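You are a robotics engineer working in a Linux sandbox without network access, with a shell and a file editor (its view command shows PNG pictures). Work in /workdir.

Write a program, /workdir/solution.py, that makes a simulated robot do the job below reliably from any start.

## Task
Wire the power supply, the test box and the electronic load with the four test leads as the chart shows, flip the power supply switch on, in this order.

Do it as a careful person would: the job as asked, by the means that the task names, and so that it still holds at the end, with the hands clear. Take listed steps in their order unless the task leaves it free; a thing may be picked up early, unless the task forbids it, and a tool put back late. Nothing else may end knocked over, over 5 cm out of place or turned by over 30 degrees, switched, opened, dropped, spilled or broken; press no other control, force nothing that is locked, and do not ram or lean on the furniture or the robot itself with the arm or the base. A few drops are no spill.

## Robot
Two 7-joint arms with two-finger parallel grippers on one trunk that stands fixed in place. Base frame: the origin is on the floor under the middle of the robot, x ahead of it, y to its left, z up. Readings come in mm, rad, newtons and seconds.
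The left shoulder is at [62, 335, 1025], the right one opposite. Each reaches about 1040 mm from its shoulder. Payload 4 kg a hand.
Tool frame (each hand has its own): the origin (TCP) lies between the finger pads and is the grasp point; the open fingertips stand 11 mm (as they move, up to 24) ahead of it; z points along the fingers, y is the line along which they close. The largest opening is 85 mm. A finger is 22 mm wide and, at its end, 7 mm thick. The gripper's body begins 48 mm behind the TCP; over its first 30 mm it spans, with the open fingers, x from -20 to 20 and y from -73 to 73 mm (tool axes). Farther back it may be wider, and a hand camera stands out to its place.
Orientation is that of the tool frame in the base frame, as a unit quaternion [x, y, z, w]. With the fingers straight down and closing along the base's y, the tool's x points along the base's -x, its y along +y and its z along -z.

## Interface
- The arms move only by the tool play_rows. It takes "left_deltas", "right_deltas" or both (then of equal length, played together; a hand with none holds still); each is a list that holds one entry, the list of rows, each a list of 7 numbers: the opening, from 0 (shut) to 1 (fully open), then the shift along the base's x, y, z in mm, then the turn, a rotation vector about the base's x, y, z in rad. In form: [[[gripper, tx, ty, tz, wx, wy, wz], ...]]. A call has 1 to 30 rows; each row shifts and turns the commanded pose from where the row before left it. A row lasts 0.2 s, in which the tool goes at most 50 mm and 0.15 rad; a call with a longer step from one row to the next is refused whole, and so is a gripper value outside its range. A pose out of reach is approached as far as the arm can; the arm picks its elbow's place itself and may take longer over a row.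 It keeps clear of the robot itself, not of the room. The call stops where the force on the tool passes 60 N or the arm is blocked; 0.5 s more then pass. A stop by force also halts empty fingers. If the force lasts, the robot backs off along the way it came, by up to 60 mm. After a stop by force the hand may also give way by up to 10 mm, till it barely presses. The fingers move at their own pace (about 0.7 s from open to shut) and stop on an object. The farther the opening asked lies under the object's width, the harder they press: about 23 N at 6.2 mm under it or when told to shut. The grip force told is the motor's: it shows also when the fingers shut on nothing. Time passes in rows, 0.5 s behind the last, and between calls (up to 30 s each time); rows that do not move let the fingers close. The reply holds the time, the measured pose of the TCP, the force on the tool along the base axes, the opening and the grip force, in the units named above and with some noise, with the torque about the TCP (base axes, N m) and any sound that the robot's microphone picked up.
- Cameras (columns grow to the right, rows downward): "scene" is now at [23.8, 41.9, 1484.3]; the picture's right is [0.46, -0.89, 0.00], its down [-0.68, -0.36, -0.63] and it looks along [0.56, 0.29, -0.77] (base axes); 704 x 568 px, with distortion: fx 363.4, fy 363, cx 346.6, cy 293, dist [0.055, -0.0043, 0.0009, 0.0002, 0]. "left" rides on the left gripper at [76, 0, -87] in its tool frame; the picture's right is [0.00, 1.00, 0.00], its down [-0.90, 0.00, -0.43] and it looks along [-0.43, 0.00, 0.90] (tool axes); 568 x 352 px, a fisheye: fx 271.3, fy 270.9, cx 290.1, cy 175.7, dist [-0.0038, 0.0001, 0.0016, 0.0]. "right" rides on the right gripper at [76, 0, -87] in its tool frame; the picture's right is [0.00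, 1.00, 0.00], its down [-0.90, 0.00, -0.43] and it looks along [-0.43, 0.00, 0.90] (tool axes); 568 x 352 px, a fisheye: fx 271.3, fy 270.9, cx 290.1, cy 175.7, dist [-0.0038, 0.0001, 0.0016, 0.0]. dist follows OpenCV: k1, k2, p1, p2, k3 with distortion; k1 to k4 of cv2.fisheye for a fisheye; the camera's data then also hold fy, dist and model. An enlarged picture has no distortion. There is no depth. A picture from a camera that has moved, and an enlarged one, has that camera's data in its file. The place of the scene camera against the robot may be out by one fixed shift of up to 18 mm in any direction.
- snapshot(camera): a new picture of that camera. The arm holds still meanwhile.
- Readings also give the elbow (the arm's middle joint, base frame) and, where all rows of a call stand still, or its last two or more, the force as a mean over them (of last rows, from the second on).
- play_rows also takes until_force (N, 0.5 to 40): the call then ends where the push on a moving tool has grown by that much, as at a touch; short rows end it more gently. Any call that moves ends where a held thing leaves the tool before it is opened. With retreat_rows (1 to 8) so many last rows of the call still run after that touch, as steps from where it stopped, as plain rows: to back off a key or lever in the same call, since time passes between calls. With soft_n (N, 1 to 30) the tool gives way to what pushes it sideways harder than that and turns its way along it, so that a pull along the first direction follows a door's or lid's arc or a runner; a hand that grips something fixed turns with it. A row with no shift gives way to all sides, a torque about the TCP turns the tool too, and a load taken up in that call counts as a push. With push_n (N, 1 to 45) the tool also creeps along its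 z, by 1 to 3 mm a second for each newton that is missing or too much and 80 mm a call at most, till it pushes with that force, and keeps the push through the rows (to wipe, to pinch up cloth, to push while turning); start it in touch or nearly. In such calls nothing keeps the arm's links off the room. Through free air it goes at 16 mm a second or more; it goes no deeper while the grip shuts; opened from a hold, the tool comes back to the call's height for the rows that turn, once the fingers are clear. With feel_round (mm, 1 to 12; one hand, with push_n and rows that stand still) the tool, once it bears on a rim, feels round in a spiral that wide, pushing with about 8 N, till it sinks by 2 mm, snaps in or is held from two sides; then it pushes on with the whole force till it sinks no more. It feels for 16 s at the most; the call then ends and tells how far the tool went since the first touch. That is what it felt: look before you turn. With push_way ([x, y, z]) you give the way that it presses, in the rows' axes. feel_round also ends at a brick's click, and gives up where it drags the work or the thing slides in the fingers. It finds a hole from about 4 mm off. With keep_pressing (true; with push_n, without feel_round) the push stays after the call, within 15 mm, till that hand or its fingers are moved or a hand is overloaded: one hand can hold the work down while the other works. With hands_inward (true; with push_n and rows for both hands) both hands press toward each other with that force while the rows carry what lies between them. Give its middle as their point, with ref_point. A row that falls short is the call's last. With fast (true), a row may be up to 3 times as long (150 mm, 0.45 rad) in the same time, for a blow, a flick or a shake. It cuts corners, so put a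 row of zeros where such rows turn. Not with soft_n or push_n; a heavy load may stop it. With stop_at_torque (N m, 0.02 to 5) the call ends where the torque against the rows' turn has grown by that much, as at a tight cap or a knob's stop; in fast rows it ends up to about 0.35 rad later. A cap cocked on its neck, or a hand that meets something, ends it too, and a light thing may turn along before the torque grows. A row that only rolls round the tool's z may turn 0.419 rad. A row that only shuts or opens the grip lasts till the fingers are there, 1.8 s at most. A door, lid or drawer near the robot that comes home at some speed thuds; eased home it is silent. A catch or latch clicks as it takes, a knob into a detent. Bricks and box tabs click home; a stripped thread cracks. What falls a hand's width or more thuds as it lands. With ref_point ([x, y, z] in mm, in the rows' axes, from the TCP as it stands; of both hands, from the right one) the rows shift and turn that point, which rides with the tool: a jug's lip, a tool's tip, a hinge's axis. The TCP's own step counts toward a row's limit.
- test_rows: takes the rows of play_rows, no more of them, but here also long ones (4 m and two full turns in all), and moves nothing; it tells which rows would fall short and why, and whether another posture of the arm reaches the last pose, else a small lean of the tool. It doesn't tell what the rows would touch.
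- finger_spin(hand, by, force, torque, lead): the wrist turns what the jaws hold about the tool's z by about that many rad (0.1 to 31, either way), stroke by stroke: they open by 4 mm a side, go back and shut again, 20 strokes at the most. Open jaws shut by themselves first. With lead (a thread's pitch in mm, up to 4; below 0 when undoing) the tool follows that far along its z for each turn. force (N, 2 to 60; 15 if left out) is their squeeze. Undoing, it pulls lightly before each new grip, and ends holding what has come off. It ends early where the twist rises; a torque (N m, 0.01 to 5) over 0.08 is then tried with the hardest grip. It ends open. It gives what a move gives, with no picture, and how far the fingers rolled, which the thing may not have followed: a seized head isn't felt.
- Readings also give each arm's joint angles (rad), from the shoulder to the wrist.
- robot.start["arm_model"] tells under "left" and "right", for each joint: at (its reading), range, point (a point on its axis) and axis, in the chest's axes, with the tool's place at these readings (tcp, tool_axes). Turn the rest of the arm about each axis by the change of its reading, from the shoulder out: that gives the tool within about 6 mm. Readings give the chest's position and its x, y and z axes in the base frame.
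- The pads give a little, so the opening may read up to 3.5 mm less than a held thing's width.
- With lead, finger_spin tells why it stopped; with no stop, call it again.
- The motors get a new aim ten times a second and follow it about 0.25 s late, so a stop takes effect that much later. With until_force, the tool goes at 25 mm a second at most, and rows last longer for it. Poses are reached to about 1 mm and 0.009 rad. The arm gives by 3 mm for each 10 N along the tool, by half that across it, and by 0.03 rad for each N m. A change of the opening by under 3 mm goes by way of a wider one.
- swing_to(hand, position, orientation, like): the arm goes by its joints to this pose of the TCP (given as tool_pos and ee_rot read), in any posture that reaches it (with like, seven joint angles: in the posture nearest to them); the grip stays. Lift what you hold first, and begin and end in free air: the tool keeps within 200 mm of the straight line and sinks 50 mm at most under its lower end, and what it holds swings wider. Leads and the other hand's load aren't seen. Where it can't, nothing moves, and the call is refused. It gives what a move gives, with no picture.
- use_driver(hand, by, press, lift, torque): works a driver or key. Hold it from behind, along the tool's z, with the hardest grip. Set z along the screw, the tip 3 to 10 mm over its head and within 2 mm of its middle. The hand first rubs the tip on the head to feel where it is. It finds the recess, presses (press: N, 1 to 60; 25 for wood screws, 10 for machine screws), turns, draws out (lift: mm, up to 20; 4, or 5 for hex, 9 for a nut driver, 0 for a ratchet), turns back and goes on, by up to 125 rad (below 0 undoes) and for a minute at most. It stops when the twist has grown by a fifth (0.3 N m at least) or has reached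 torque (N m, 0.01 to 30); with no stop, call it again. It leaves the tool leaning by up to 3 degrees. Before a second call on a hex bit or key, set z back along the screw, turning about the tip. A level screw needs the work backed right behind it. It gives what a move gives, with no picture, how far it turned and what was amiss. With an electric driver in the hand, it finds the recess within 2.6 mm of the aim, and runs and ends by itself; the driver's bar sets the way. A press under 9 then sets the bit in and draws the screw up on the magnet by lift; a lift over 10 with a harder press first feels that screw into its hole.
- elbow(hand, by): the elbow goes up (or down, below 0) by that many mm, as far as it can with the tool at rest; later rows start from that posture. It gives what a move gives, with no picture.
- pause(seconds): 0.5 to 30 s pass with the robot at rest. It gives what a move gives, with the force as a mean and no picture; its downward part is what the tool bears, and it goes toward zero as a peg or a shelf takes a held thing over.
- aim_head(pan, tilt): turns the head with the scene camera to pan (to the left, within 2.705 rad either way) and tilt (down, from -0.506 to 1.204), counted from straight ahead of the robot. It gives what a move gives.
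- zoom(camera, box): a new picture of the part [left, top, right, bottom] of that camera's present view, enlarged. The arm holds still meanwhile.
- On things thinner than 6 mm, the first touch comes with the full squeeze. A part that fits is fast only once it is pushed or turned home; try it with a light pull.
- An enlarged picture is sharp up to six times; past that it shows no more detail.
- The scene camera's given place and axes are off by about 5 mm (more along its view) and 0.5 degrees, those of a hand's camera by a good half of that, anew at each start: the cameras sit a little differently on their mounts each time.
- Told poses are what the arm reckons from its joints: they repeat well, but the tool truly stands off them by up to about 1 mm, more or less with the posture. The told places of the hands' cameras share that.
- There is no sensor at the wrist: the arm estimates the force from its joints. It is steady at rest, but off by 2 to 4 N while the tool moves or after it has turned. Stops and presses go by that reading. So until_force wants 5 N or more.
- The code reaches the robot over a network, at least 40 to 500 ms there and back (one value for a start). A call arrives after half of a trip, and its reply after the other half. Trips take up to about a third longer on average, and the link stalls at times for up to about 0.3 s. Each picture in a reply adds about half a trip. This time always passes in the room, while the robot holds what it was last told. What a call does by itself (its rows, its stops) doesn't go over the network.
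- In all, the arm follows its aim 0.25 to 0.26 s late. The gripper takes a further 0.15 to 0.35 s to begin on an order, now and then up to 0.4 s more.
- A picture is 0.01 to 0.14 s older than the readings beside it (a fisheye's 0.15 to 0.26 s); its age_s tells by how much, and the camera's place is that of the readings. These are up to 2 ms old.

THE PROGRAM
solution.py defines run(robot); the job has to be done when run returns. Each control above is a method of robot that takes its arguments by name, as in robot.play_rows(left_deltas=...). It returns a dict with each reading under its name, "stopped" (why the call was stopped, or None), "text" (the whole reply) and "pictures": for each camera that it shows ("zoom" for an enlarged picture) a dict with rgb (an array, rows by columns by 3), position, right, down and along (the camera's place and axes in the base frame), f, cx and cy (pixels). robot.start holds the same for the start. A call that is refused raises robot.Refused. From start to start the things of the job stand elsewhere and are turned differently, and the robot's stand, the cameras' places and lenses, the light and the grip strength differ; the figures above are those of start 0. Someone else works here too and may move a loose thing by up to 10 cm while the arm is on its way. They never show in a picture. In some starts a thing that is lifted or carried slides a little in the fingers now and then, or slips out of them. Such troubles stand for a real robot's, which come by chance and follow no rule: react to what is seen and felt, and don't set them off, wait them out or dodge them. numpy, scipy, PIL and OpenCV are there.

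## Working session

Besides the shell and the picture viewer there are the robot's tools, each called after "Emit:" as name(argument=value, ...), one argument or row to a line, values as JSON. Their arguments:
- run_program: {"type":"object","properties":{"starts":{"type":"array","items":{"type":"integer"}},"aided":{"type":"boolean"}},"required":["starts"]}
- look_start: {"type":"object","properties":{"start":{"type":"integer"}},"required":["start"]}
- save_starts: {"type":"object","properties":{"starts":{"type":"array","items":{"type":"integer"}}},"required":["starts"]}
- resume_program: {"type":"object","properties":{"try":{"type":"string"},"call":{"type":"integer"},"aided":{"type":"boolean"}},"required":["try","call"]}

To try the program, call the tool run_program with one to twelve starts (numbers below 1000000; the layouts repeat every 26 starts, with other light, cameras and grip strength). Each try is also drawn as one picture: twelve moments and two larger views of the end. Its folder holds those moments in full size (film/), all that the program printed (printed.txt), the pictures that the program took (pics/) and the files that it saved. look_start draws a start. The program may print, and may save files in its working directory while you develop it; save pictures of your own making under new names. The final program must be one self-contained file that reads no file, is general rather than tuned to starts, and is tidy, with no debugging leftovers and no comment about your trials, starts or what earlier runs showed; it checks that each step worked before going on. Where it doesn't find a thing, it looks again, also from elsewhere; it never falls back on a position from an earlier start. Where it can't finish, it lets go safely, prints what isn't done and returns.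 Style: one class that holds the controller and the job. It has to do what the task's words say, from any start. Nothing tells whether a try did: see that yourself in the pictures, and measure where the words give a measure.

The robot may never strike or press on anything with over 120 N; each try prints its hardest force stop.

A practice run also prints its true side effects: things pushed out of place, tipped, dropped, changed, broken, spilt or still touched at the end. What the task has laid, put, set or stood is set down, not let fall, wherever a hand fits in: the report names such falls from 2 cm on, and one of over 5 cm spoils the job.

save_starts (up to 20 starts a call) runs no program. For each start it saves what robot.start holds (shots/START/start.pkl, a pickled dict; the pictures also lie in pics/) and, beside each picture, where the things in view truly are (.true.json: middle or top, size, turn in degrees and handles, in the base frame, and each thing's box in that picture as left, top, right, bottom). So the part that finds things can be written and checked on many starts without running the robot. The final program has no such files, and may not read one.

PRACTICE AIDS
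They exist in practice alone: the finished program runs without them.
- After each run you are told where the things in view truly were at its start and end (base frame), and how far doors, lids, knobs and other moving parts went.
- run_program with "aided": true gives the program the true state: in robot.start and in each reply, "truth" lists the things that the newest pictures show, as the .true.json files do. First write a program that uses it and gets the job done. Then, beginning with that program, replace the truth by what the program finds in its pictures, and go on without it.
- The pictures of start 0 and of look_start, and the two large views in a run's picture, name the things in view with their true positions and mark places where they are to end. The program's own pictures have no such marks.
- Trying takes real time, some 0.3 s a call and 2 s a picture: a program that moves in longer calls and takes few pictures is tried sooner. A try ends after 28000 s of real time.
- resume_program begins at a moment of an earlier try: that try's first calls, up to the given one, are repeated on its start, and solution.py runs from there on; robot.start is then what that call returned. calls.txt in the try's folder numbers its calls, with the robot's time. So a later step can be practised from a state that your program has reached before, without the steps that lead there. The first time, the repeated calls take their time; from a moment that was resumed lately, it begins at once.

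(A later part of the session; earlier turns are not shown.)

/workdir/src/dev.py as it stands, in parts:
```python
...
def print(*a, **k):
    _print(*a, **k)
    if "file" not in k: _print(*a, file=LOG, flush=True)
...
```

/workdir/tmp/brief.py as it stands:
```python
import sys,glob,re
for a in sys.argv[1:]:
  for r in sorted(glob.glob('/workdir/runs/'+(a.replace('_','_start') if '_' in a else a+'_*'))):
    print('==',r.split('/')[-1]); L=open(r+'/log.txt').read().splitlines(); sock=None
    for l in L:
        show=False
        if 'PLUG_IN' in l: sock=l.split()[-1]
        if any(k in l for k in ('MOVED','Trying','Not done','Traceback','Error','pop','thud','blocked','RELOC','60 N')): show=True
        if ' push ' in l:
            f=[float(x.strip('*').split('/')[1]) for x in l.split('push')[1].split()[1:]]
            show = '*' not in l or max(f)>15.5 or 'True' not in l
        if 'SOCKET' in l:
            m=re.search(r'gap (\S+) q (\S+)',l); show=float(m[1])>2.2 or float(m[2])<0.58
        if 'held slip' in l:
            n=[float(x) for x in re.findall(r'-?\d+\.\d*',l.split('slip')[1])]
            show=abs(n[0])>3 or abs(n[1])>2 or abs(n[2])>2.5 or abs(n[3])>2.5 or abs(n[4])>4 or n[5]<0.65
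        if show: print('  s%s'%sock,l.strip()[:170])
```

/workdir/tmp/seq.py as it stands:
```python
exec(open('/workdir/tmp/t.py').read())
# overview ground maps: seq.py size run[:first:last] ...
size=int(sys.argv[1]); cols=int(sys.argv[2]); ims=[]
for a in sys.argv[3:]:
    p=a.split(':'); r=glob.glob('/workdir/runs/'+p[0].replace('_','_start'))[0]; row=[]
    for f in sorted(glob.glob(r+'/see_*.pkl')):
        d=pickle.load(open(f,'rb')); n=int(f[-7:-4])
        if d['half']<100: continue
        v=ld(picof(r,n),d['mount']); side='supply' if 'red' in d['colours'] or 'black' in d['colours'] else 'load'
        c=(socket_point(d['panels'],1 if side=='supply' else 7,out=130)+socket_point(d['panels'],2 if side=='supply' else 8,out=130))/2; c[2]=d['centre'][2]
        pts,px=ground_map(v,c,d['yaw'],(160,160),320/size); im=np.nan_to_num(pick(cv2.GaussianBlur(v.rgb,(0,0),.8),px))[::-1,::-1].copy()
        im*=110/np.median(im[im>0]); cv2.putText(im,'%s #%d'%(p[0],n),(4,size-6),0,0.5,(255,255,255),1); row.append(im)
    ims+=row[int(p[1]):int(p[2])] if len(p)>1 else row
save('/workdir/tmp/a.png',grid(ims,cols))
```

Emit:
run_program(
  starts=[105,106,107,108,109,110,111,114,115,116,124,126],
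  aided=true,
)

```text
start 105: the program ran to its end; ended at 403 s after 284 calls; force stops 0; side effects: none; picture: runs/015_start105/film.png
truly, at the start (base frame, mm): black test lead middle [472.0, 241.0, 743.0]; black plug middle [576.0, 216.0, 746.0], turned -121.0 degrees; black plug middle [549.0, 160.0, 746.0], turned -121.0 degrees; red test lead middle [432.0, 65.0, 743.0]; red plug middle [540.0, 94.0, 746.0], turned -90.0 degrees; red plug middle [532.0, 32.0, 746.0], turned -90.0 degrees; blue test lead middle [352.0, -49.0, 742.0]; blue plug middle [454.0, -17.0, 746.0], turned -90.0 degrees; blue plug middle [459.0, -79.0, 746.0], turned -90.0 degrees; yellow test lead middle [388.0, -159.0, 743.0]; yellow plug middle [496.0, -190.0, 746.0], turned -122.0 degrees; yellow plug middle [458.0, -239.0, 746.0], turned -122.0 degrees; power supply switch middle [644.0, 227.0, 782.0], turned to -12.0 degrees (shut -12.0, open 12.0); new tip middle [485.0, 355.0, 783.0], turned -90.0 degrees; burnt tip middle [565.0, 355.0, 783.0], turned -90.0 degrees; tip stand middle [525.0, 355.0, 751.0], turned 0.0 degrees
truly, at the end (base frame, mm): black test lead middle [527.0, 105.0, 763.0]; black plug middle [631.0, 153.0, 782.0], turned -93.0 degrees; black plug middle [619.0, 26.0, 782.0], turned -90.0 degrees; red test lead middle [528.0, 120.0, 764.0]; red plug middle [633.0, 193.0, 782.0], turned -92.0 degrees; red plug middle [619.0, 60.0, 782.0], turned -90.0 degrees; blue test lead middle [527.0, -164.0, 762.0]; blue plug middle [619.0, -110.0, 782.0], turned -90.0 degrees; blue plug middle [635.0, -203.0, 782.0], turned -91.0 degrees; yellow test lead middle [531.0, -162.0, 763.0]; yellow plug middle [619.0, -76.0, 782.0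], turned -90.0 degrees; yellow plug middle [633.0, -243.0, 782.0], turned -90.0 degrees; power supply switch middle [644.0, 226.0, 782.0], turned to 12.0 degrees (shut -12.0, open 12.0); new tip middle [485.0, 355.0, 783.0], turned -90.0 degrees; sleeve nut middle [440.0, 450.0, 747.0], turned -90.0 degrees; tip sleeve middle [440.0, 520.0, 760.0], turned -90.0 degrees
truly, parts that move: power supply switch turns from -12 (shut) to 12 (open) degrees: -12 at the start, -12 to 12 on the way, 12 at the end
end [#284 t403 l] [0, 1, 2, 3, 6, 7, 8, 9] real 607

start 106: the program ran to its end; ended at 301 s after 184 calls; force stops 0; side effects: none; picture: runs/015_start106/film.png
truly, at the start (base frame, mm): black test lead middle [509.0, 135.0, 743.0]; black plug middle [611.0, 164.0, 746.0], turned -92.0 degrees; black plug middle [616.0, 101.0, 746.0], turned -92.0 degrees; red test lead middle [518.0, 19.0, 743.0]; red plug middle [631.0, 18.0, 746.0], turned -106.0 degrees; red plug middle [606.0, -39.0, 746.0], turned -106.0 degrees; blue test lead middle [511.0, -91.0, 743.0]; blue plug middle [615.0, -118.0, 746.0], turned -121.0 degrees; blue plug middle [586.0, -173.0, 746.0], turned -121.0 degrees; yellow test lead middle [475.0, -281.0, 743.0]; yellow plug middle [582.0, -248.0, 746.0], turned -89.0 degrees; yellow plug middle [577.0, -310.0, 746.0], turned -89.0 degrees; power supply switch middle [698.0, 174.0, 782.0], turned to -12.0 degrees (shut -12.0, open 12.0); new tip middle [535.0, 305.0, 783.0], turned -90.0 degrees; burnt tip middle [615.0, 305.0, 783.0], turned -90.0 degrees; tip stand middle [575.0, 305.0, 751.0], turned 0.0 degrees
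truly, at the end (base frame, mm): black test lead middle [580.0, 100.0, 752.0]; black plug middle [692.0, 99.0, 782.0], turned -87.0 degrees; black plug middle [647.0, 87.0, 747.0], turned -57.0 degrees; red test lead middle [590.0, 85.0, 764.0]; red plug middle [639.0, 16.0, 747.0], turned -166.0 degrees; red plug middle [666.0, 13.0, 782.0], turned -91.0 degrees; blue test lead middle [511.0, -91.0, 743.0]; blue plug middle [615.0, -118.0, 746.0], turned -121.0 degrees; blue plug middle [586.0, -173.0, 746.0], turned -121.0 degrees; yellow test lead middle [475.0, -281.0, 743.0]; yellow plug middle [582.0, -248.0, 746.0], turned -89.0 degrees; yellow plug middle [577.0, -310.0, 746.0], turned -89.0 degrees; power supply switch middle [698.0, 174.0, 782.0], turned to -12.0 degrees (shut -12.0, open 12.0); power supply middle [773.0, 130.0, 792.0], turned -87.0 degrees; test box middle [752.0, -73.0, 801.0], turned -90.0 degrees; new tip middle [535.0, 305.0, 783.0], turned -90.0 degrees
truly, parts that move: power supply switch turns from -12 (shut) to 12 (open) degrees: -12 at the start, -12 to -12 on the way, -12 at the end
Trying again: the plug sits badly in the fingers.
Trying again: the red plug does not lie free.
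Trying again: the red plug does not lie free.
Trying again: the red plug does not lie free.
Trying again: the red plug does not lie free.
Trying again: the red plug does not lie free.
Trying again: the red plug does not lie free.
Trying again: the red plug does not lie free.
Trying again: the red plug does not lie free.
Trying again: the red plug does not lie free.
CRASH n.py", line 1111, in pick_up
    if s.picks > 12: raise RuntimeError("enough")
                     ^^^^^^^^^^^^^^^^^^^^^^^^^^^^
RuntimeError: enough

end [#184 t300 l] [1, 2] real 407

start 107: the program ran to its end; ended at 486 s after 286 calls; force stops 0; side effects: none; picture: runs/015_start107/film.png
truly, at the start (base frame, mm): black test lead middle [443.0, 320.0, 743.0]; black plug middle [549.0, 307.0, 746.0], turned -114.0 degrees; black plug middle [529.0, 248.0, 746.0], turned -114.0 degrees; red test lead middle [473.0, 199.0, 743.0]; red plug middle [586.0, 201.0, 746.0], turned -104.0 degrees; red plug middle [563.0, 143.0, 746.0], turned -104.0 degrees; blue test lead middle [447.0, 25.0, 743.0]; blue plug middle [552.0, 40.0, 746.0], turned -99.0 degrees; blue plug middle [546.0, -22.0, 746.0], turned -99.0 degrees; yellow test lead middle [440.0, -124.0, 743.0]; yellow plug middle [549.0, -99.0, 746.0], turned -93.0 degrees; yellow plug middle [540.0, -160.0, 746.0], turned -93.0 degrees; power supply switch middle [640.0, 317.0, 782.0], turned to -12.0 degrees (shut -12.0, open 12.0); new tip middle [485.0, 455.0, 783.0], turned -90.0 degrees; burnt tip middle [565.0, 455.0, 783.0], turned -90.0 degrees; tip stand middle [525.0, 455.0, 751.0], turned 0.0 degrees
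truly, at the end (base frame, mm): black test lead middle [530.0, 198.0, 763.0]; black plug middle [637.0, 242.0, 782.0], turned -86.0 degrees; black plug middle [619.0, 126.0, 782.0], turned -90.0 degrees; red test lead middle [527.0, 213.0, 763.0]; red plug middle [634.0, 282.0, 782.0], turned -85.0 degrees; red plug middle [619.0, 160.0, 782.0], turned -90.0 degrees; blue test lead middle [521.0, -55.0, 762.0]; blue plug middle [619.0, -10.0, 782.0], turned -90.0 degrees; blue plug middle [625.0, -105.0, 782.0], turned -89.0 degrees; yellow test lead middle [527.0, -65.0, 766.0]; yellow plug middle [619.0, 24.0, 782.0], turned -90.0 degrees; yellow plug middle [625.0, -145.0, 782.0], turned -90.0 degrees; power supply switch middle [640.0, 316.0, 782.0], turned to 12.0 degrees (shut -12.0, open 12.0); new tip middle [485.0, 455.0, 783.0], turned -90.0 degrees; screw terminal middle [490.0, -475.0, 757.0], turned 90.0 degrees; burnt tip middle [565.0, 455.0, 783.0], turned -90.0 degrees
truly, parts that move: power supply switch turns from -12 (shut) to 12 (open) degrees: -12 at the start, -12 to 12 on the way, 12 at the end
end [#286 t486 l] [0, 1, 2, 3, 6, 7, 8, 9] real 720

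start 108: the program ran to its end; ended at 491 s after 335 calls; force stops 0; side effects: none; picture: runs/015_start108/film.png
truly, at the start (base frame, mm): black test lead middle [490.0, 123.0, 743.0]; black plug middle [587.0, 166.0, 746.0], turned -84.0 degrees; black plug middle [600.0, 105.0, 746.0], turned -84.0 degrees; red test lead middle [528.0, 31.0, 743.0]; red plug middle [638.0, 56.0, 746.0], turned -93.0 degrees; red plug middle [627.0, -5.0, 746.0], turned -93.0 degrees; blue test lead middle [495.0, -147.0, 743.0]; blue plug middle [567.0, -68.0, 746.0], turned -59.0 degrees; blue plug middle [602.0, -119.0, 746.0], turned -59.0 degrees; yellow test lead middle [467.0, -234.0, 743.0]; yellow plug middle [576.0, -208.0, 746.0], turned -92.0 degrees; yellow plug middle [567.0, -269.0, 746.0], turned -92.0 degrees; power supply switch middle [676.0, 222.0, 782.0], turned to -12.0 degrees (shut -12.0, open 12.0); new tip middle [535.0, 355.0, 783.0], turned -90.0 degrees; burnt tip middle [615.0, 355.0, 783.0], turned -90.0 degrees; tip stand middle [575.0, 355.0, 751.0], turned 0.0 degrees
truly, at the end (base frame, mm): black test lead middle [578.0, 87.0, 762.0]; black plug middle [666.0, 148.0, 782.0], turned -90.0 degrees; black plug middle [690.0, 33.0, 782.0], turned -94.0 degrees; red test lead middle [579.0, 120.0, 765.0]; red plug middle [667.0, 188.0, 782.0], turned -90.0 degrees; red plug middle [690.0, 67.0, 782.0], turned -93.0 degrees; blue test lead middle [575.0, -138.0, 762.0]; blue plug middle [681.0, -103.0, 782.0], turned -94.0 degrees; blue plug middle [669.0, -196.0, 782.0], turned -90.0 degrees; yellow test lead middle [580.0, -150.0, 766.0]; yellow plug middle [683.0, -69.0, 782.0], turned -94.0 degrees; yellow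 plug middle [669.0, -236.0, 782.0], turned -90.0 degrees; power supply switch middle [676.0, 221.0, 782.0], turned to 11.9 degrees (shut -12.0, open 12.0); new tip middle [535.0, 355.0, 783.0], turned -90.0 degrees; sleeve nut middle [490.0, 450.0, 747.0], turned -90.0 degrees; tip sleeve middle [490.0, 520.0, 760.0], turned -90.0 degrees
truly, parts that move: power supply switch turns from -12 (shut) to 12 (open) degrees: -12 at the start, -12 to 12 on the way, 11.9 at the end
Trying again: the plug does not find its socket.
end [#335 t491 l] [0, 1, 2, 3, 6, 7, 8, 9] real 757

start 109: the program ran to its end; ended at 386 s after 284 calls; force stops 0; side effects: none; picture: runs/015_start109/film.png
truly, at the start (base frame, mm): black test lead middle [499.0, 170.0, 743.0]; black plug middle [605.0, 170.0, 746.0], turned -107.0 degrees; black plug middle [593.0, 109.0, 746.0], turned -107.0 degrees; red test lead middle [477.0, 14.0, 743.0]; red plug middle [586.0, 44.0, 746.0], turned -90.0 degrees; red plug middle [578.0, -18.0, 746.0], turned -90.0 degrees; blue test lead middle [461.0, -119.0, 743.0]; blue plug middle [553.0, -64.0, 746.0], turned -76.0 degrees; blue plug middle [571.0, -123.0, 746.0], turned -76.0 degrees; yellow test lead middle [497.0, -260.0, 743.0]; yellow plug middle [600.0, -216.0, 746.0], turned -83.0 degrees; yellow plug middle [601.0, -279.0, 746.0], turned -83.0 degrees; power supply switch middle [694.0, 229.0, 782.0], turned to -12.0 degrees (shut -12.0, open 12.0); new tip middle [535.0, 355.0, 783.0], turned -90.0 degrees; burnt tip middle [615.0, 355.0, 783.0], turned -90.0 degrees; tip stand middle [575.0, 355.0, 751.0], turned 0.0 degrees
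truly, at the end (base frame, mm): black test lead middle [578.0, 98.0, 762.0]; black plug middle [683.0, 155.0, 782.0], turned -91.0 degrees; black plug middle [669.0, 26.0, 782.0], turned -90.0 degrees; red test lead middle [578.0, 130.0, 763.0]; red plug middle [684.0, 195.0, 782.0], turned -91.0 degrees; red plug middle [669.0, 60.0, 782.0], turned -90.0 degrees; blue test lead middle [576.0, -153.0, 762.0]; blue plug middle [669.0, -110.0, 782.0], turned -90.0 degrees; blue plug middle [685.0, -198.0, 782.0], turned -92.0 degrees; yellow test lead middle [580.0, -162.0, 765.0]; yellow plug middle [669.0, -76.0, 782.0], turned -90.0 degrees; yellow plug middle [684.0, -238.0, 782.0], turned -92.0 degrees; power supply switch middle [694.0, 228.0, 782.0], turned to 12.0 degrees (shut -12.0, open 12.0); new tip middle [535.0, 355.0, 783.0], turned -90.0 degrees; sleeve nut middle [490.0, 450.0, 747.0], turned -90.0 degrees; tip sleeve middle [490.0, 520.0, 760.0], turned -90.0 degrees
truly, parts that move: power supply switch turns from -12 (shut) to 12 (open) degrees: -12 at the start, -12 to 12 on the way, 12 at the end
end [#284 t386 l] [0, 1, 2, 3, 6, 7, 8, 9] real 614

start 110: the program ran to its end; ended at 198 s after 153 calls; force stops 0; side effects: none; picture: runs/015_start110/film.png
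truly, at the start (base frame, mm): black test lead middle [448.0, 118.0, 743.0]; black plug middle [544.0, 163.0, 746.0], turned -82.0 degrees; black plug middle [559.0, 102.0, 746.0], turned -82.0 degrees; red test lead middle [446.0, 31.0, 743.0]; red plug middle [558.0, 28.0, 746.0], turned -107.0 degrees; red plug middle [532.0, -29.0, 746.0], turned -107.0 degrees; blue test lead middle [474.0, -108.0, 743.0]; blue plug middle [581.0, -104.0, 746.0], turned -105.0 degrees; blue plug middle [569.0, -165.0, 746.0], turned -105.0 degrees; yellow test lead middle [434.0, -257.0, 743.0]; yellow plug middle [533.0, -206.0, 746.0], turned -79.0 degrees; yellow plug middle [539.0, -268.0, 746.0], turned -79.0 degrees; power supply switch middle [628.0, 171.0, 782.0], turned to -12.0 degrees (shut -12.0, open 12.0); new tip middle [485.0, 305.0, 783.0], turned -90.0 degrees; burnt tip middle [565.0, 305.0, 783.0], turned -90.0 degrees; electronic load middle [700.0, -272.0, 792.0], turned -90.0 degrees
truly, at the end (base frame, mm): black test lead middle [497.0, 95.0, 755.0]; black plug middle [619.0, 96.0, 782.0], turned -90.0 degrees; black plug middle [565.0, 97.0, 747.0], turned -54.0 degrees; red test lead middle [492.0, 12.0, 757.0]; red plug middle [561.0, 32.0, 747.0], turned -117.0 degrees; red plug middle [617.0, 7.0, 782.0], turned -90.0 degrees; blue test lead middle [474.0, -108.0, 743.0]; blue plug middle [581.0, -104.0, 746.0], turned -105.0 degrees; blue plug middle [569.0, -165.0, 746.0], turned -105.0 degrees; yellow test lead middle [434.0, -257.0, 743.0]; yellow plug middle [533.0, -206.0, 746.0], turned -79.0 degrees; yellow plug middle [539.0, -268.0, 746.0], turned -79.0 degrees; power supply switch middle [628.0, 171.0, 782.0], turned to -12.0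 degrees (shut -12.0, open 12.0); power supply middle [700.0, 122.0, 792.0], turned -90.0 degrees; test box middle [704.0, -78.0, 801.0], turned -90.0 degrees; new tip middle [485.0, 305.0, 783.0], turned -90.0 degrees
truly, parts that move: power supply switch turns from -12 (shut) to 12 (open) degrees: -12 at the start, -12 to -12 on the way, -12 at the end
Trying again: the black plug does not lie free.
Trying again: the black plug does not lie free.
Trying again: the black plug does not lie free.
Trying again: the black plug does not lie free.
Trying again: the black plug does not lie free.
Trying again: the black plug does not lie free.
Trying again: the black plug does not lie free.
Trying again: the black plug does not lie free.
Trying again: the black plug does not lie free.
Trying again: the black plug does not lie free.
CRASH n.py", line 1111, in pick_up
    if s.picks > 12: raise RuntimeError("enough")
                     ^^^^^^^^^^^^^^^^^^^^^^^^^^^^
RuntimeError: enough

end [#153 t198 l] [1, 2] real 284

start 111: the program ran to its end; ended at 317 s after 245 calls; force stops 0; side effects: none; picture: runs/015_start111/film.png
truly, at the start (base frame, mm): black test lead middle [412.0, 267.0, 743.0]; black plug middle [516.0, 286.0, 746.0], turned -97.0 degrees; black plug middle [515.0, 223.0, 746.0], turned -97.0 degrees; red test lead middle [422.0, 131.0, 743.0]; red plug middle [527.0, 171.0, 746.0], turned -85.0 degrees; red plug middle [525.0, 108.0, 746.0], turned -85.0 degrees; blue test lead middle [474.0, 28.0, 743.0]; blue plug middle [581.0, 35.0, 746.0], turned -104.0 degrees; blue plug middle [570.0, -26.0, 746.0], turned -104.0 degrees; yellow test lead middle [454.0, -170.0, 743.0]; yellow plug middle [523.0, -82.0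, 746.0], turned -54.0 degrees; yellow plug middle [554.0, -136.0, 746.0], turned -54.0 degrees; power supply switch middle [648.0, 325.0, 782.0], turned to -12.0 degrees (shut -12.0, open 12.0); new tip middle [485.0, 455.0, 783.0], turned -90.0 degrees; burnt tip middle [565.0, 455.0, 783.0], turned -90.0 degrees; tip stand middle [525.0, 455.0, 751.0], turned 0.0 degrees
truly, at the end (base frame, mm): black test lead middle [513.0, 277.0, 753.0]; black plug middle [641.0, 250.0, 782.0], turned -89.0 degrees; black plug middle [534.0, 194.0, 747.0], turned -122.0 degrees; red test lead middle [488.0, 135.0, 756.0]; red plug middle [530.0, 178.0, 747.0], turned -98.0 degrees; red plug middle [618.0, 160.0, 782.0], turned -90.0 degrees; blue test lead middle [474.0, 28.0, 743.0]; blue plug middle [581.0, 35.0, 746.0], turned -104.0 degrees; blue plug middle [570.0, -26.0, 746.0], turned -104.0 degrees; yellow test lead middle [454.0, -170.0, 743.0]; yellow plug middle [523.0, -82.0, 746.0], turned -54.0 degrees; yellow plug middle [554.0, -136.0, 746.0], turned -54.0 degrees; power supply switch middle [648.0, 325.0, 782.0], turned to -12.0 degrees (shut -12.0, open 12.0); new tip middle [485.0, 455.0, 783.0], turned -90.0 degrees; screw terminal middle [490.0, -475.0, 757.0], turned 90.0 degrees; burnt tip middle [565.0, 455.0, 783.0], turned -90.0 degrees
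truly, parts that move: power supply switch turns from -12 (shut) to 12 (open) degrees: -12 at the start, -12 to -12 on the way, -12 at the end
Trying again: the red plug does not lie free.
Trying again: the black plug is no longer where it was.
Trying again: the black plug is no longer where it was.
Trying again: the red plug does not lie free.
Trying again: the red plug does not lie free.
Trying again: the red plug does not lie free.
Trying again: the red plug does not lie free.
Trying again: the black plug is no longer where it was.
Trying again: the red plug does not lie free.
Trying again: the red plug does not lie free.
CRASH n.py", line 1111, in pick_up
    if s.picks > 12: raise RuntimeError("enough")
                     ^^^^^^^^^^^^^^^^^^^^^^^^^^^^
RuntimeError: enough

end [#245 t317 l] [1, 2] real 467

start 114: the program ran to its end; ended at 34 s after 15 calls; force stops 0; side effects: none; picture: runs/015_start114/film.png
truly, at the start (base frame, mm): black test lead middle [549.0, 72.0, 743.0]; black plug middle [638.0, 129.0, 746.0], turned -74.0 degrees; black plug middle [661.0, 71.0, 746.0], turned -75.0 degrees; red test lead middle [522.0, -41.0, 743.0]; red plug middle [628.0, -4.0, 746.0], turned -86.0 degrees; red plug middle [624.0, -66.0, 746.0], turned -86.0 degrees; blue test lead middle [533.0, -209.0, 743.0]; blue plug middle [637.0, -184.0, 746.0], turned -94.0 degrees; blue plug middle [637.0, -247.0, 746.0], turned -94.0 degrees; yellow test lead middle [547.0, -322.0, 743.0]; yellow plug middle [654.0, -292.0, 746.0], turned -90.0 degrees; yellow plug middle [648.0, -354.0, 746.0], turned -90.0 degrees; power supply switch middle [728.0, 121.0, 782.0], turned to -12.0 degrees (shut -12.0, open 12.0); new tip middle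 [585.0, 255.0, 783.0], turned -90.0 degrees; burnt tip middle [665.0, 255.0, 783.0], turned -90.0 degrees; tip stand middle [625.0, 255.0, 751.0], turned 0.0 degrees
truly, at the end (base frame, mm): black test lead middle [549.0, 72.0, 743.0]; black plug middle [638.0, 129.0, 746.0], turned -74.0 degrees; black plug middle [661.0, 71.0, 746.0], turned -75.0 degrees; red test lead middle [522.0, -41.0, 743.0]; red plug middle [628.0, -4.0, 746.0], turned -86.0 degrees; red plug middle [624.0, -66.0, 746.0], turned -86.0 degrees; blue test lead middle [533.0, -209.0, 743.0]; blue plug middle [637.0, -184.0, 746.0], turned -94.0 degrees; blue plug middle [637.0, -247.0, 746.0], turned -94.0 degrees; yellow test lead middle [547.0, -322.0, 743.0]; yellow plug middle [654.0, -292.0, 746.0], turned -90.0 degrees; yellow plug middle [648.0, -354.0, 746.0], turned -90.0 degrees; power supply switch middle [728.0, 121.0, 782.0], turned to -12.0 degrees (shut -12.0, open 12.0); tip sleeve middle [540.0, 420.0, 760.0], turned -90.0 degrees; sleeve nut middle [540.0, 350.0, 747.0], turned -90.0 degrees; new tip middle [585.0, 255.0, 783.0], turned -90.0 degrees
truly, parts that move: power supply switch turns from -12 (shut) to 12 (open) degrees: -12 at the start, -12 to -12 on the way, -12 at the end
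Not done: the left hand cannot get to [721. -28. 928.].
end [#15 t34 l] [] real 45

start 115: the program ran to its end; ended at 266 s after 157 calls; force stops 0; side effects: none; picture: runs/015_start115/film.png
truly, at the start (base frame, mm): black test lead middle [463.0, 214.0, 743.0]; black plug middle [565.0, 243.0, 746.0], turned -91.0 degrees; black plug middle [570.0, 181.0, 746.0], turned -91.0 degrees; red test lead middle [459.0, 49.0, 743.0]; red plug middle [571.0, 54.0, 746.0], turned -103.0 degrees; red plug middle [549.0, -4.0, 746.0], turned -103.0 degrees; blue test lead middle [366.0, -65.0, 742.0]; blue plug middle [468.0, -33.0, 746.0], turned -90.0 degrees; blue plug middle [472.0, -95.0, 746.0], turned -90.0 degrees; yellow test lead middle [432.0, -301.0, 743.0]; yellow plug middle [503.0, -214.0, 746.0], turned -55.0 degrees; yellow plug middle [533.0, -268.0, 746.0], turned -55.0 degrees; power supply switch middle [628.0, 221.0, 782.0], turned to -12.0 degrees (shut -12.0, open 12.0); new tip middle [485.0, 355.0, 783.0], turned -90.0 degrees; burnt tip middle [565.0, 355.0, 783.0], turned -90.0 degrees; tip stand middle [525.0, 355.0, 751.0], turned 0.0 degrees
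truly, at the end (base frame, mm): black test lead middle [511.0, 126.0, 752.0]; black plug middle [619.0, 146.0, 782.0], turned -90.0 degrees; black plug middle [577.0, 176.0, 747.0], turned -32.0 degrees; red test lead middle [498.0, 50.0, 758.0]; red plug middle [573.0, 58.0, 747.0], turned -111.0 degrees; red plug middle [619.0, 60.0, 782.0], turned -90.0 degrees; blue test lead middle [366.0, -65.0, 742.0]; blue plug middle [468.0, -33.0, 746.0], turned -90.0 degrees; blue plug middle [472.0, -95.0, 746.0], turned -90.0 degrees; yellow test lead middle [432.0, -301.0, 743.0]; yellow plug middle [503.0, -214.0, 746.0], turned -55.0 degrees; yellow plug middle [533.0, -268.0, 746.0], turned -55.0 degrees; power supply switch middle [628.0, 221.0, 782.0], turned to -12.0 degrees (shut -12.0, open 12.0); power supply middle [700.0, 172.0, 792.0], turned -90.0 degrees; test box middle [705.0, -25.0, 801.0], turned -90.0 degrees; screw terminal middle [490.0, -575.0, 757.0], turned 90.0 degrees
truly, parts that move: power supply switch turns from -12 (shut) to 12 (open) degrees: -12 at the start, -12 to -12 on the way, -12 at the end
Trying again: the black plug does not lie free.
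Trying again: the black plug does not lie free.
Trying again: the black plug does not lie free.
Trying again: the black plug does not lie free.
Trying again: the black plug does not lie free.
Trying again: the black plug does not lie free.
Trying again: the black plug does not lie free.
Trying again: the black plug does not lie free.
Trying again: the black plug does not lie free.
Trying again: the black plug does not lie free.
CRASH n.py", line 1111, in pick_up
    if s.picks > 12: raise RuntimeError("enough")
                     ^^^^^^^^^^^^^^^^^^^^^^^^^^^^
RuntimeError: enough

end [#157 t265 l] [1, 2] real 363

start 116: the program ran to its end; ended at 238 s after 179 calls; force stops 0; side effects: none; picture: runs/015_start116/film.png
truly, at the start (base frame, mm): black test lead middle [456.0, 146.0, 743.0]; black plug middle [562.0, 155.0, 746.0], turned -102.0 degrees; black plug middle [555.0, 93.0, 746.0], turned -102.0 degrees; red test lead middle [521.0, 56.0, 743.0]; red plug middle [631.0, 79.0, 746.0], turned -94.0 degrees; red plug middle [619.0, 17.0, 746.0], turned -94.0 degrees; blue test lead middle [471.0, -46.0, 743.0]; blue plug middle [578.0, -53.0, 746.0], turned -111.0 degrees; blue plug middle [559.0, -113.0, 746.0], turned -111.0 degrees; yellow test lead middle [499.0, -229.0, 743.0]; yellow plug middle [600.0, -182.0, 746.0], turned -81.0 degrees; yellow plug middle [604.0, -244.0, 746.0], turned -81.0 degrees; power supply switch middle [675.0, 220.0, 782.0], turned to -12.0 degrees (shut -12.0, open 12.0); new tip middle [535.0, 355.0, 783.0], turned -90.0 degrees; electronic load middle [750.0, -222.0, 792.0], turned -90.0 degrees; burnt tip middle [615.0, 355.0, 783.0], turned -90.0 degrees
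truly, at the end (base frame, mm): black test lead middle [539.0, 172.0, 753.0]; black plug middle [667.0, 145.0, 782.0], turned -89.0 degrees; black plug middle [558.0, 85.0, 747.0], turned -126.0 degrees; red test lead middle [568.0, 118.0, 762.0]; red plug middle [666.0, 185.0, 782.0], turned -89.0 degrees; red plug middle [669.0, 60.0, 782.0], turned -90.0 degrees; blue test lead middle [471.0, -46.0, 743.0]; blue plug middle [578.0, -53.0, 746.0], turned -111.0 degrees; blue plug middle [559.0, -113.0, 746.0], turned -111.0 degrees; yellow test lead middle [499.0, -229.0, 743.0]; yellow plug middle [600.0, -182.0, 746.0], turned -81.0 degrees; yellow plug middle [604.0, -244.0, 746.0], turned -81.0 degrees; power supply switch middle [675.0, 220.0, 782.0], turned to -12.0 degrees (shut -12.0, open 12.0); power supply middle [748.0, 172.0, 792.0], turned -89.0 degrees; test box middle [755.0, -25.0, 801.0], turned -90.0 degrees; screw terminal middle [540.0, -575.0, 757.0], turned 90.0 degrees
truly, parts that move: power supply switch turns from -12 (shut) to 12 (open) degrees: -12 at the start, -12 to -12 on the way, -12 at the end
Trying again: the black plug is no longer where it was.
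Trying again: the black plug does not lie free.
Trying again: the black plug does not lie free.
Trying again: the black plug does not lie free.
Trying again: the black plug does not lie free.
Trying again: the black plug does not lie free.
Trying again: the black plug does not lie free.
Trying again: the black plug does not lie free.
Trying again: the black plug does not lie free.
CRASH n.py", line 1111, in pick_up
    if s.picks > 12: raise RuntimeError("enough")
                     ^^^^^^^^^^^^^^^^^^^^^^^^^^^^
RuntimeError: enough

end [#179 t238 l] [0, 1, 2] real 350

start 124: the program ran to its end; ended at 285 s after 164 calls; force stops 0; side effects: none; picture: runs/015_start124/film.png
truly, at the start (base frame, mm): black test lead middle [514.0, 214.0, 744.0]; black plug middle [619.0, 241.0, 746.0], turned -92.0 degrees; black plug middle [618.0, 180.0, 746.0], turned -90.0 degrees; red test lead middle [526.0, 145.0, 744.0]; red plug middle [638.0, 128.0, 746.0], turned -112.0 degrees; red plug middle [605.0, 75.0, 746.0], turned -115.0 degrees; blue test lead middle [469.0, -115.0, 743.0]; blue plug middle [558.0, -56.0, 746.0], turned -74.0 degrees; blue plug middle [579.0, -115.0, 746.0], turned -74.0 degrees; yellow test lead middle [440.0, -261.0, 743.0]; yellow plug middle [525.0, -187.0, 746.0], turned -65.0 degrees; yellow plug middle [545.0, -246.0, 746.0], turned -65.0 degrees; power supply switch middle [690.0, 227.0, 782.0], turned to -12.0 degrees (shut -12.0, open 12.0); new tip middle [535.0, 355.0, 783.0], turned -90.0 degrees; burnt tip middle [615.0, 355.0, 783.0], turned -90.0 degrees; tip stand middle [575.0, 355.0, 751.0], turned 0.0 degrees
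truly, at the end (base frame, mm): black test lead middle [578.0, 92.0, 771.0]; black plug middle [688.0, 152.0, 782.0], turned -85.0 degrees; black plug middle [669.0, 26.0, 782.0], turned -90.0 degrees; red test lead middle [562.0, 63.0, 769.0]; red plug middle [623.0, 85.0, 750.0], turned 151.0 degrees; red plug middle [669.0, 60.0, 782.0], turned -90.0 degrees; blue test lead middle [469.0, -115.0, 743.0]; blue plug middle [558.0, -56.0, 746.0], turned -74.0 degrees; blue plug middle [579.0, -115.0, 746.0], turned -74.0 degrees; yellow test lead middle [440.0, -261.0, 743.0]; yellow plug middle [525.0, -187.0, 746.0], turned -65.0 degrees; yellow plug middle [545.0, -246.0, 746.0], turned -65.0 degrees; power supply switch middle [690.0, 227.0, 782.0], turned to -12.0 degrees (shut -12.0, open 12.0); power supply middle [766.0, 185.0, 792.0], turned -85.0 degrees; test box middle [755.0, -25.0, 801.0], turned -90.0 degrees; screw terminal middle [540.0, -575.0, 757.0], turned 90.0 degrees
truly, parts that move: power supply switch turns from -12 (shut) to 12 (open) degrees: -12 at the start, -12 to -12 on the way, -12 at the end
Trying again: the red plug does not lie free.
Trying again: the red plug does not lie free.
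Trying again: the red plug does not lie free.
Trying again: the red plug does not lie free.
Trying again: the red plug does not lie free.
Trying again: the red plug does not lie free.
Trying again: the red plug does not lie free.
Trying again: the red plug does not lie free.
Trying again: the red plug does not lie free.
CRASH n.py", line 1111, in pick_up
    if s.picks > 12: raise RuntimeError("enough")
                     ^^^^^^^^^^^^^^^^^^^^^^^^^^^^
RuntimeError: enough

end [#164 t285 l] [1, 2, 3] real 374

start 126: the program ran to its end; ended at 204 s after 159 calls; force stops 0; side effects: none; picture: runs/015_start126/film.png
truly, at the start (base frame, mm): black test lead middle [537.0, 209.0, 743.0]; black plug middle [641.0, 186.0, 746.0], turned -120.0 degrees; black plug middle [616.0, 129.0, 746.0], turned -120.0 degrees; red test lead middle [516.0, 8.0, 749.0]; red plug middle [619.0, 45.0, 746.0], turned -84.0 degrees; red plug middle [618.0, -18.0, 746.0], turned -84.0 degrees; blue test lead middle [434.0, -3.0, 743.0]; blue plug middle [538.0, -26.0, 746.0], turned -120.0 degrees; blue plug middle [510.0, -82.0, 746.0], turned -120.0 degrees; yellow test lead middle [474.0, -194.0, 743.0]; yellow plug middle [574.0, -142.0, 746.0], turned -79.0 degrees; yellow plug middle [580.0, -204.0, 746.0], turned -79.0 degrees; power supply switch middle [698.0, 219.0, 782.0], turned to -12.0 degrees (shut -12.0, open 12.0); electronic load middle [750.0, -222.0, 792.0], turned -90.0 degrees; new tip middle [535.0, 355.0, 783.0], turned -90.0 degrees; burnt tip middle [615.0, 355.0, 783.0], turned -90.0 degrees
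truly, at the end (base frame, mm): black test lead middle [564.0, 146.0, 753.0]; black plug middle [693.0, 144.0, 782.0], turned -86.0 degrees; black plug middle [621.0, 120.0, 747.0], turned -66.0 degrees; red test lead middle [572.0, 31.0, 754.0]; red plug middle [628.0, 53.0, 747.0], turned -97.0 degrees; red plug middle [693.0, 56.0, 782.0], turned -88.0 degrees; blue test lead middle [434.0, -3.0, 743.0]; blue plug middle [538.0, -26.0, 746.0], turned -120.0 degrees; blue plug middle [510.0, -82.0, 746.0], turned -120.0 degrees; yellow test lead middle [474.0, -194.0, 743.0]; yellow plug middle [574.0, -142.0, 746.0], turned -79.0 degrees; yellow plug middle [580.0, -204.0, 746.0], turned -79.0 degrees; power supply switch middle [698.0, 219.0, 782.0], turned to -12.0 degrees (shut -12.0, open 12.0); power supply middle [773.0, 176.0, 792.0], turned -86.0 degrees; test box middle [783.0, -25.0, 801.0], turned -88.0 degrees; screw terminal middle [540.0, -575.0, 757.0], turned 90.0 degrees
truly, parts that move: power supply switch turns from -12 (shut) to 12 (open) degrees: -12 at the start, -12 to -12 on the way, -12 at the end
Trying again: the fingers did not get the red plug alone.
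Trying again: the red plug does not lie free.
Trying again: the red plug does not lie free.
Trying again: the red plug does not lie free.
Trying again: the red plug does not lie free.
Trying again: the red plug does not lie free.
Trying again: the red plug does not lie free.
Trying again: the red plug does not lie free.
Trying again: the red plug does not lie free.
Trying again: the red plug does not lie free.
CRASH n.py", line 1111, in pick_up
    if s.picks > 12: raise RuntimeError("enough")
                     ^^^^^^^^^^^^^^^^^^^^^^^^^^^^
RuntimeError: enough

end [#159 t204 l] [1, 2] real 307
```

```bash
cd /workdir && python3 tmp/seq.py 250 5 015_106:0:3 015_110:0:3 015_111:0:3 015_115:0:3 015_116:0:4 015_126:0:4; python3 tmp/brief.py 015_108 015_105 015_107 015_109 | cut -c1-150; grep -B3 -A2 "sits badly" runs/015_start106/log.txt | cut -c1-150
```

```text
== 015_start108
  s2 [#119 t178 l] push False 8.3/1 8.0/9 7.5/11 7.3/16 7.9/-0
  s2 [#128 t189 l] push False 7.7/2 7.3/10 7.1/13 6.8/17 7.4/1
  s2 [#137 t200 l] push False 8.4/0 8.1/9 7.8/12 7.6/16 8.0/-0
  s2 [#151 t218 l] push False 8.3/1 8.3/8 8.3/12 7.9/16 8.5/-1
  s2 Trying again: the plug does not find its socket.
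  s2 [#177 t258 l] held slip [ 0.3  0.1 -0. ] yaw,pitch [ 0.2 -6.4] q 0.69 err [ 0.9  0.6 -1.2] tilt 84
  s2 [#185 t270 l] push True 5.2/1 5.2/7 4.5/10 2.9/11 2.3/15 2.2/17 2.2/1
== 015_start105
  s1 [#43 t66 l] push False 9.0/0 8.9/8 8.7/11 8.4/13 7.5/15 7.5/0
  s9 [#227 t323 r] held slip [-2.1 -0.   0.9] yaw,pitch [-0.2 -6.2] q 0.71 err [-0.3  0.5 -0.1] tilt 84
  s9 [#234 t333 r] push True 6.0/-2 6.0/7 5.8/11 5.5/11 3.1/14 3.1/-4
== 015_start107
  s2 [#43 t82 l] push True 5.5/5 1.4/6* 0.8/9* 0.7/14* 0.7/16* 0.7/7*
== 015_start109
  s1 [#43 t64 l] push False 9.3/-1 7.7/5 6.8/5 5.7/7 5.0/9 4.7/12 4.3/15 4.3/0
[#87 t142 l] grip 0.0 -> 13.2 29.9 [623.2  86.  770.7] [-0.4  2.5  5.5]
[#89 t145 l] PLUG_IN 3
[#93 t150 l] held slip [-1.6  0.3 -6.3] yaw,pitch [-0.5 -7.5] q 0.49 err [-2.9  1.5 -0.9] tilt 88
Trying again: the plug sits badly in the fingers.
   #96 stopped in row 10 (left hand): touch
      guarded [622.1  83.7 777.6] [ 1.2 -2.6  1.6]
```

View /workdir/tmp/a.png

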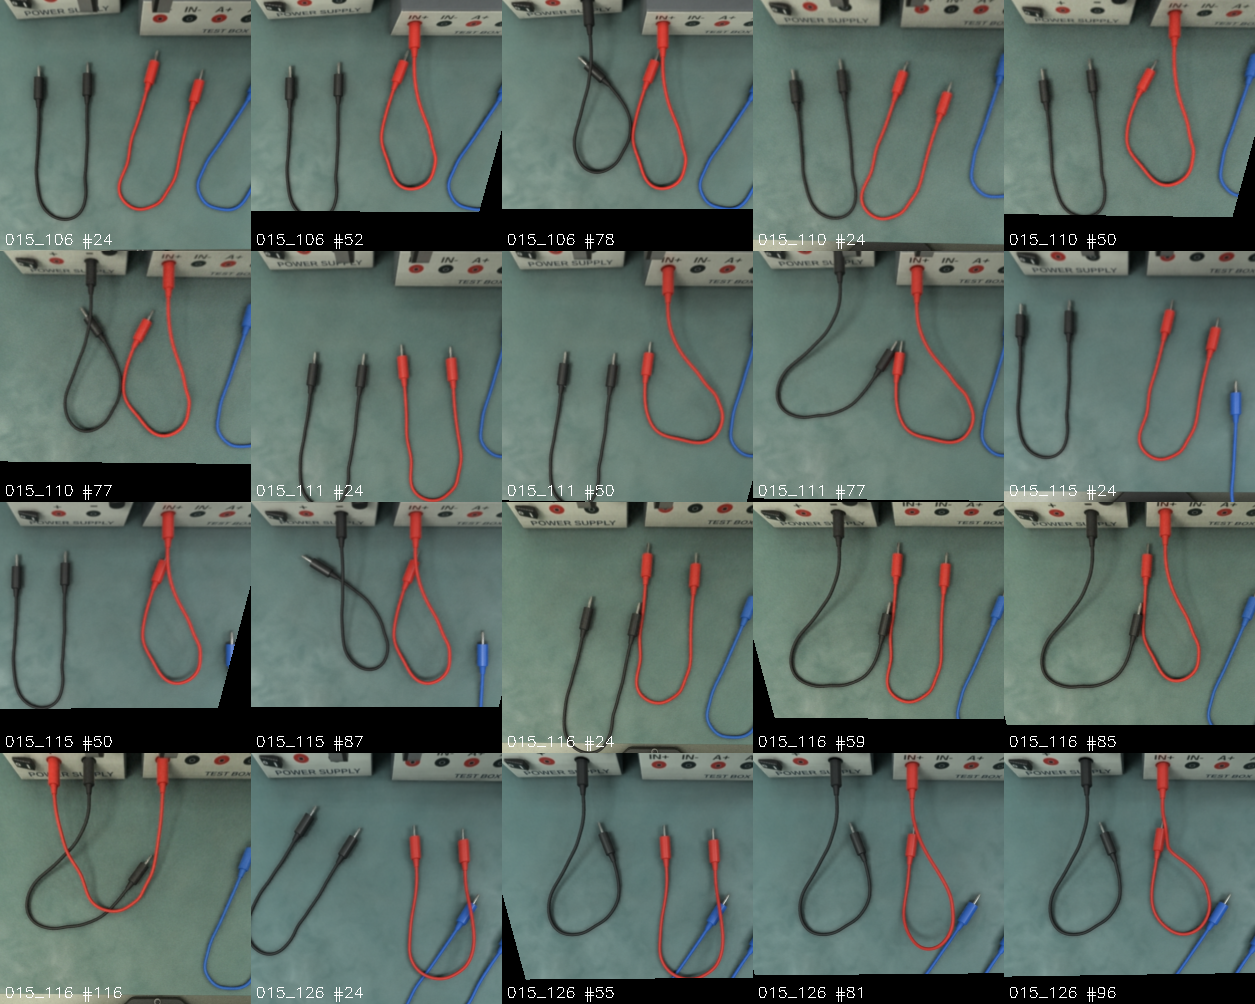

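```bash
cd /workdir && sed -n '/#227 t323/,/SOCKET 9/p' runs/015_start105/log.txt | cut -c1-140;  echo; sed -n '/PLUG_IN 2/,/#128 t189/p' runs/015_start108/log.txt | cut -c1-140 | head -14; sed -n '/#177 t258/,/PICK/p' runs/015_start108/log.txt | cut -c1-140 | head -14; echo; sed -n '/PLUG_IN 1/,/SOCKET 1/p' runs/015_start109/log.txt | cut -c1-140; grep -h "survey supply" -A2 runs/015_start10[589]/log.txt | grep err
```

```text
[#227 t323 r] held slip [-2.1 -0.   0.9] yaw,pitch [-0.2 -6.2] q 0.71 err [-0.3  0.5 -0.1] tilt 84
      socket [ 0.  -0.6  0.3]
   #229 stopped in row 11 (right hand): touch
      guarded [ 617.9 -242.6  799.4] [ 1.5 -0.3 -0.3]
[#234 t333 r] push True 6.0/-2 6.0/7 5.8/11 5.5/11 3.1/14 3.1/-4
[#235 t335 r] grip 21.0 -> 20.4 0.0 [ 618.9 -242.5  799. ] [ 1.3  1.3 -1.4]
      track 0.3 [-0.2 -0.5  0. ]
[#239 t338 r] SOCKET 9 gap 2.0 q 0.74 true [ 1.8 -0.1  0.1] 91

[#109 t164 l] PLUG_IN 2
[#113 t169 l] held slip [-0.3  0.3 -0.3] yaw,pitch [-0.5 -0.1] q 0.73 err [0.1 0.5 0.8] tilt 90
      socket [-0.   0.5  0.3]
   #115 stopped in row 9 (left hand): touch
      guarded [672.7  67.9 802.8] [-1.  -0.3 -0.4]
[#119 t178 l] push False 8.3/1 8.0/9 7.5/11 7.3/16 7.9/-0
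[#122 t180 l] held slip [ 0.   0.3 -0.5] yaw,pitch [-0.   0.2] q 0.74 err [0.2 0.1 0.6] tilt 90
      socket [-0.  -0.3 -0.2]
   #124 stopped in row 9 (left hand): touch
      guarded [672.6  67.9 802.8] [-1.9  0.8 -0.7]
[#128 t189 l] push False 7.7/2 7.3/10 7.1/13 6.8/17 7.4/1
[#173 t254 l] PLUG_IN 2
[#177 t258 l] held slip [ 0.3  0.1 -0. ] yaw,pitch [ 0.2 -6.4] q 0.69 err [ 0.9  0.6 -1.2] tilt 84
      socket [-0.   0.2  0.1]
[#177 t258 l] held slip [ 0.3  0.1 -0. ] yaw,pitch [ 0.2 -6.4] q 0.69 err [ 0.9  0.6 -1.2] tilt 84
      socket [-0.   0.2  0.1]
   #179 stopped in row 11 (left hand): touch
      guarded [672.7  67.9 799.8] [-1.5 -1.1 -1.7]
[#185 t270 l] push True 5.2/1 5.2/7 4.5/10 2.9/11 2.3/15 2.2/17 2.2/1
[#186 t272 l] grip 21.0 -> 19.9 0.1 [674.1  64.5 799.6] [-2.1 -3.3 -1. ]
      track 0.3 [-0.1  0.3  0. ]
[#190 t276 l] SOCKET 2 gap 2.2 q 0.73 true [ 1.8  0.  -0.1] 90
      track 0.3 [ 0.1 -0.4  0. ]
[#192 t278 l] SOCKET 0 gap 0.2 q 0.73 true [ 0.4 -0.6 -0.1] 90
      track 0.3 [0.2 0.6 0. ]
[#194 t280 l] SOCKET 1 gap 1.0 q 0.74 true [ 1.5  0.  -0.1] 90
      track 0.3 [0.4 0.2 0. ]
[#196 t282 l] SOCKET 2 gap 2.2 q 0.72 true [ 2.2  0.2 -0.1] 90

[#32 t51 l] PLUG_IN 1
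[#34 t53 l] held slip [-0.2 -0.9 -0.4] yaw,pitch [-0.5 -0.4] q 0.73 err [ 2.5 -0.4 -0.4] tilt 90
      socket [-0.  -1.4  0.3]
   #36 stopped in row 8 (left hand): touch
      guarded [664.9 160.  800.7] [ 0.8  1.9 -1.8]
[#43 t64 l] push False 9.3/-1 7.7/5 6.8/5 5.7/7 5.0/9 4.7/12 4.3/15 4.3/0
[#46 t66 l] held slip [-0.4 -0.9 -0.3] yaw,pitch [-0.2 -0.3] q 0.73 err [ 2.5 -1.  -1. ] tilt 90
      socket [ 0.   0.7 -0.2]
   #48 stopped in row 10 (left hand): touch
      guarded [668.3 159.7 801.2] [-1.2  0.5 -0.8]
   #52  heard: snap
[#54 t76 l] push True 5.8/1 5.2/8 4.4/10 4.2/11 0.8/8* -0.2/12* -0.1/2*
[#55 t78 l] grip 21.0 -> 20.3 0.1 [674.3 159.  800.9] [ 0.6 -1.1 -0.9]
      track 0.3 [-0.1 -0.8  0. ]
[#59 t82 l] SOCKET 1 gap -0.2 q 0.73 true [ 2.2 -1.6 -0.8] 91
    supply [643.1 192.3 781.7] -2.3 err [-0.7 -0.4 -0.3] 0.7
    box [630.5  59.4 781.7] 0.4 err [ 0.5 -0.6 -0.3] 0.4
    supply [677.7 187.7 781.9] -0.1 err [-0.3  0.7 -0.1] -0.1
    box [702.7  66.1 781.9] -3.6 err [-0.4  0.1 -0.1] 0.4
    supply [697.5 193.9 781.2] -1.7 err [ 2.2 -0.3 -0.8] -0.7
    box [681.3  59.7 781.2] -0.4 err [ 1.3 -0.3 -0.8] -0.4
```

```bash
cd /workdir && cp solution.py tmp/sol_015.py && cat > solution.py <<'E'
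import numpy as np
from scipy.spatial.transform import Rotation
np.set_printoptions(precision=1, suppress=True, linewidth=200)
def run(robot):
    a=np.radians(-3.6); A=Rotation.from_euler('z',a).as_matrix(); S={'r':robot.start}
    def play(rows,**k):
        S['r']=robot.play_rows(left_deltas=[[[0.0,*map(float,r)]+[0.0]*(6-len(r)) for r in rows]],**k); return S['r']
    P=lambda: np.array(S['r']['left_tool_pos']); F=lambda: np.array(S['r']['left_force'])@A; Q=lambda: Rotation.from_quat(S['r']['left_ee_rot'])
    play([[0,0,0]]*2); p0=P(); q0=Q(); print('joints',np.array(S['r']['left_joint angles']).round(2).tolist())
    def show(f0): print('  ',(P()-p0)@A,F()-f0,np.degrees((Q()*q0.inv()).as_rotvec()@A),*[l for l in S['r']['text'].splitlines() if l.startswith('heard')], str(S['r']['stopped'] or '')[:60])
    def reset():
        play([A@[-2,0,0]]*14+[[0,0,0]])
        play([p0-P()+A@[-12,0,0]]+[[0,0,0]]*2); play([A@[2,0,0]]*9,until_force=7); play([[0,0,0]]*2); print(' at',(P()-p0)@A,F())
    print('plain'); f0=F()
    for d in (4,2,2,2): play([A@[d,0,0],[0,0,0]]); show(f0)
    reset(); print('comp'); f0=F()
    for d in (4,2,2,2,1,1):
        f=F()-f0; play([A@[d,0.3*f[1],0.4*f[2]],[0,0,0]]); show(f0)
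        if f0[0]-F()[0]>15: break
    reset(); print('soft'); f0=F()
    for d in (4,2,2,2,1,1):
        play([A@[d/2,0,0]]*2+[[0,0,0]]*0,soft_n=2); show(f0)
        if f0[0]-F()[0]>15: break
    reset(); print('push_n'); f0=F()
    play([[0,0,0]]*8,push_n=15,push_way=A[:,0].tolist()); show(f0)
E
grep -E "^(13|14|15) " runs/015_start114/calls.txt; tail -5 runs/015_start114/log.txt | cut -c1-200; grep flipped runs/015_start114/log.txt
```

```text
13 28.4 s play_rows
14 29.6 s play_rows
15 33.9 s play_rows
    box [734.3 -38.1 779.1] 0.1 err [ 4.3  1.9 -2.9] 0.1
    load [ 748.3 -294.1  779.1] 0.2 err [ 4.3  1.9 -2.9] 0.2
Not done: the left hand cannot get to [721. -28. 928.].
[#13 t28 l] grip 21.0 -> 21.2 0.1 [713.1 -35.  930.1] [-0.7  0.9  2. ]
end [#15 t34 l] [] real 45
[#8 t18 l] flipped [-1.7  0.4 -2.   2.1 -2.6 -1.  -0.5]
```

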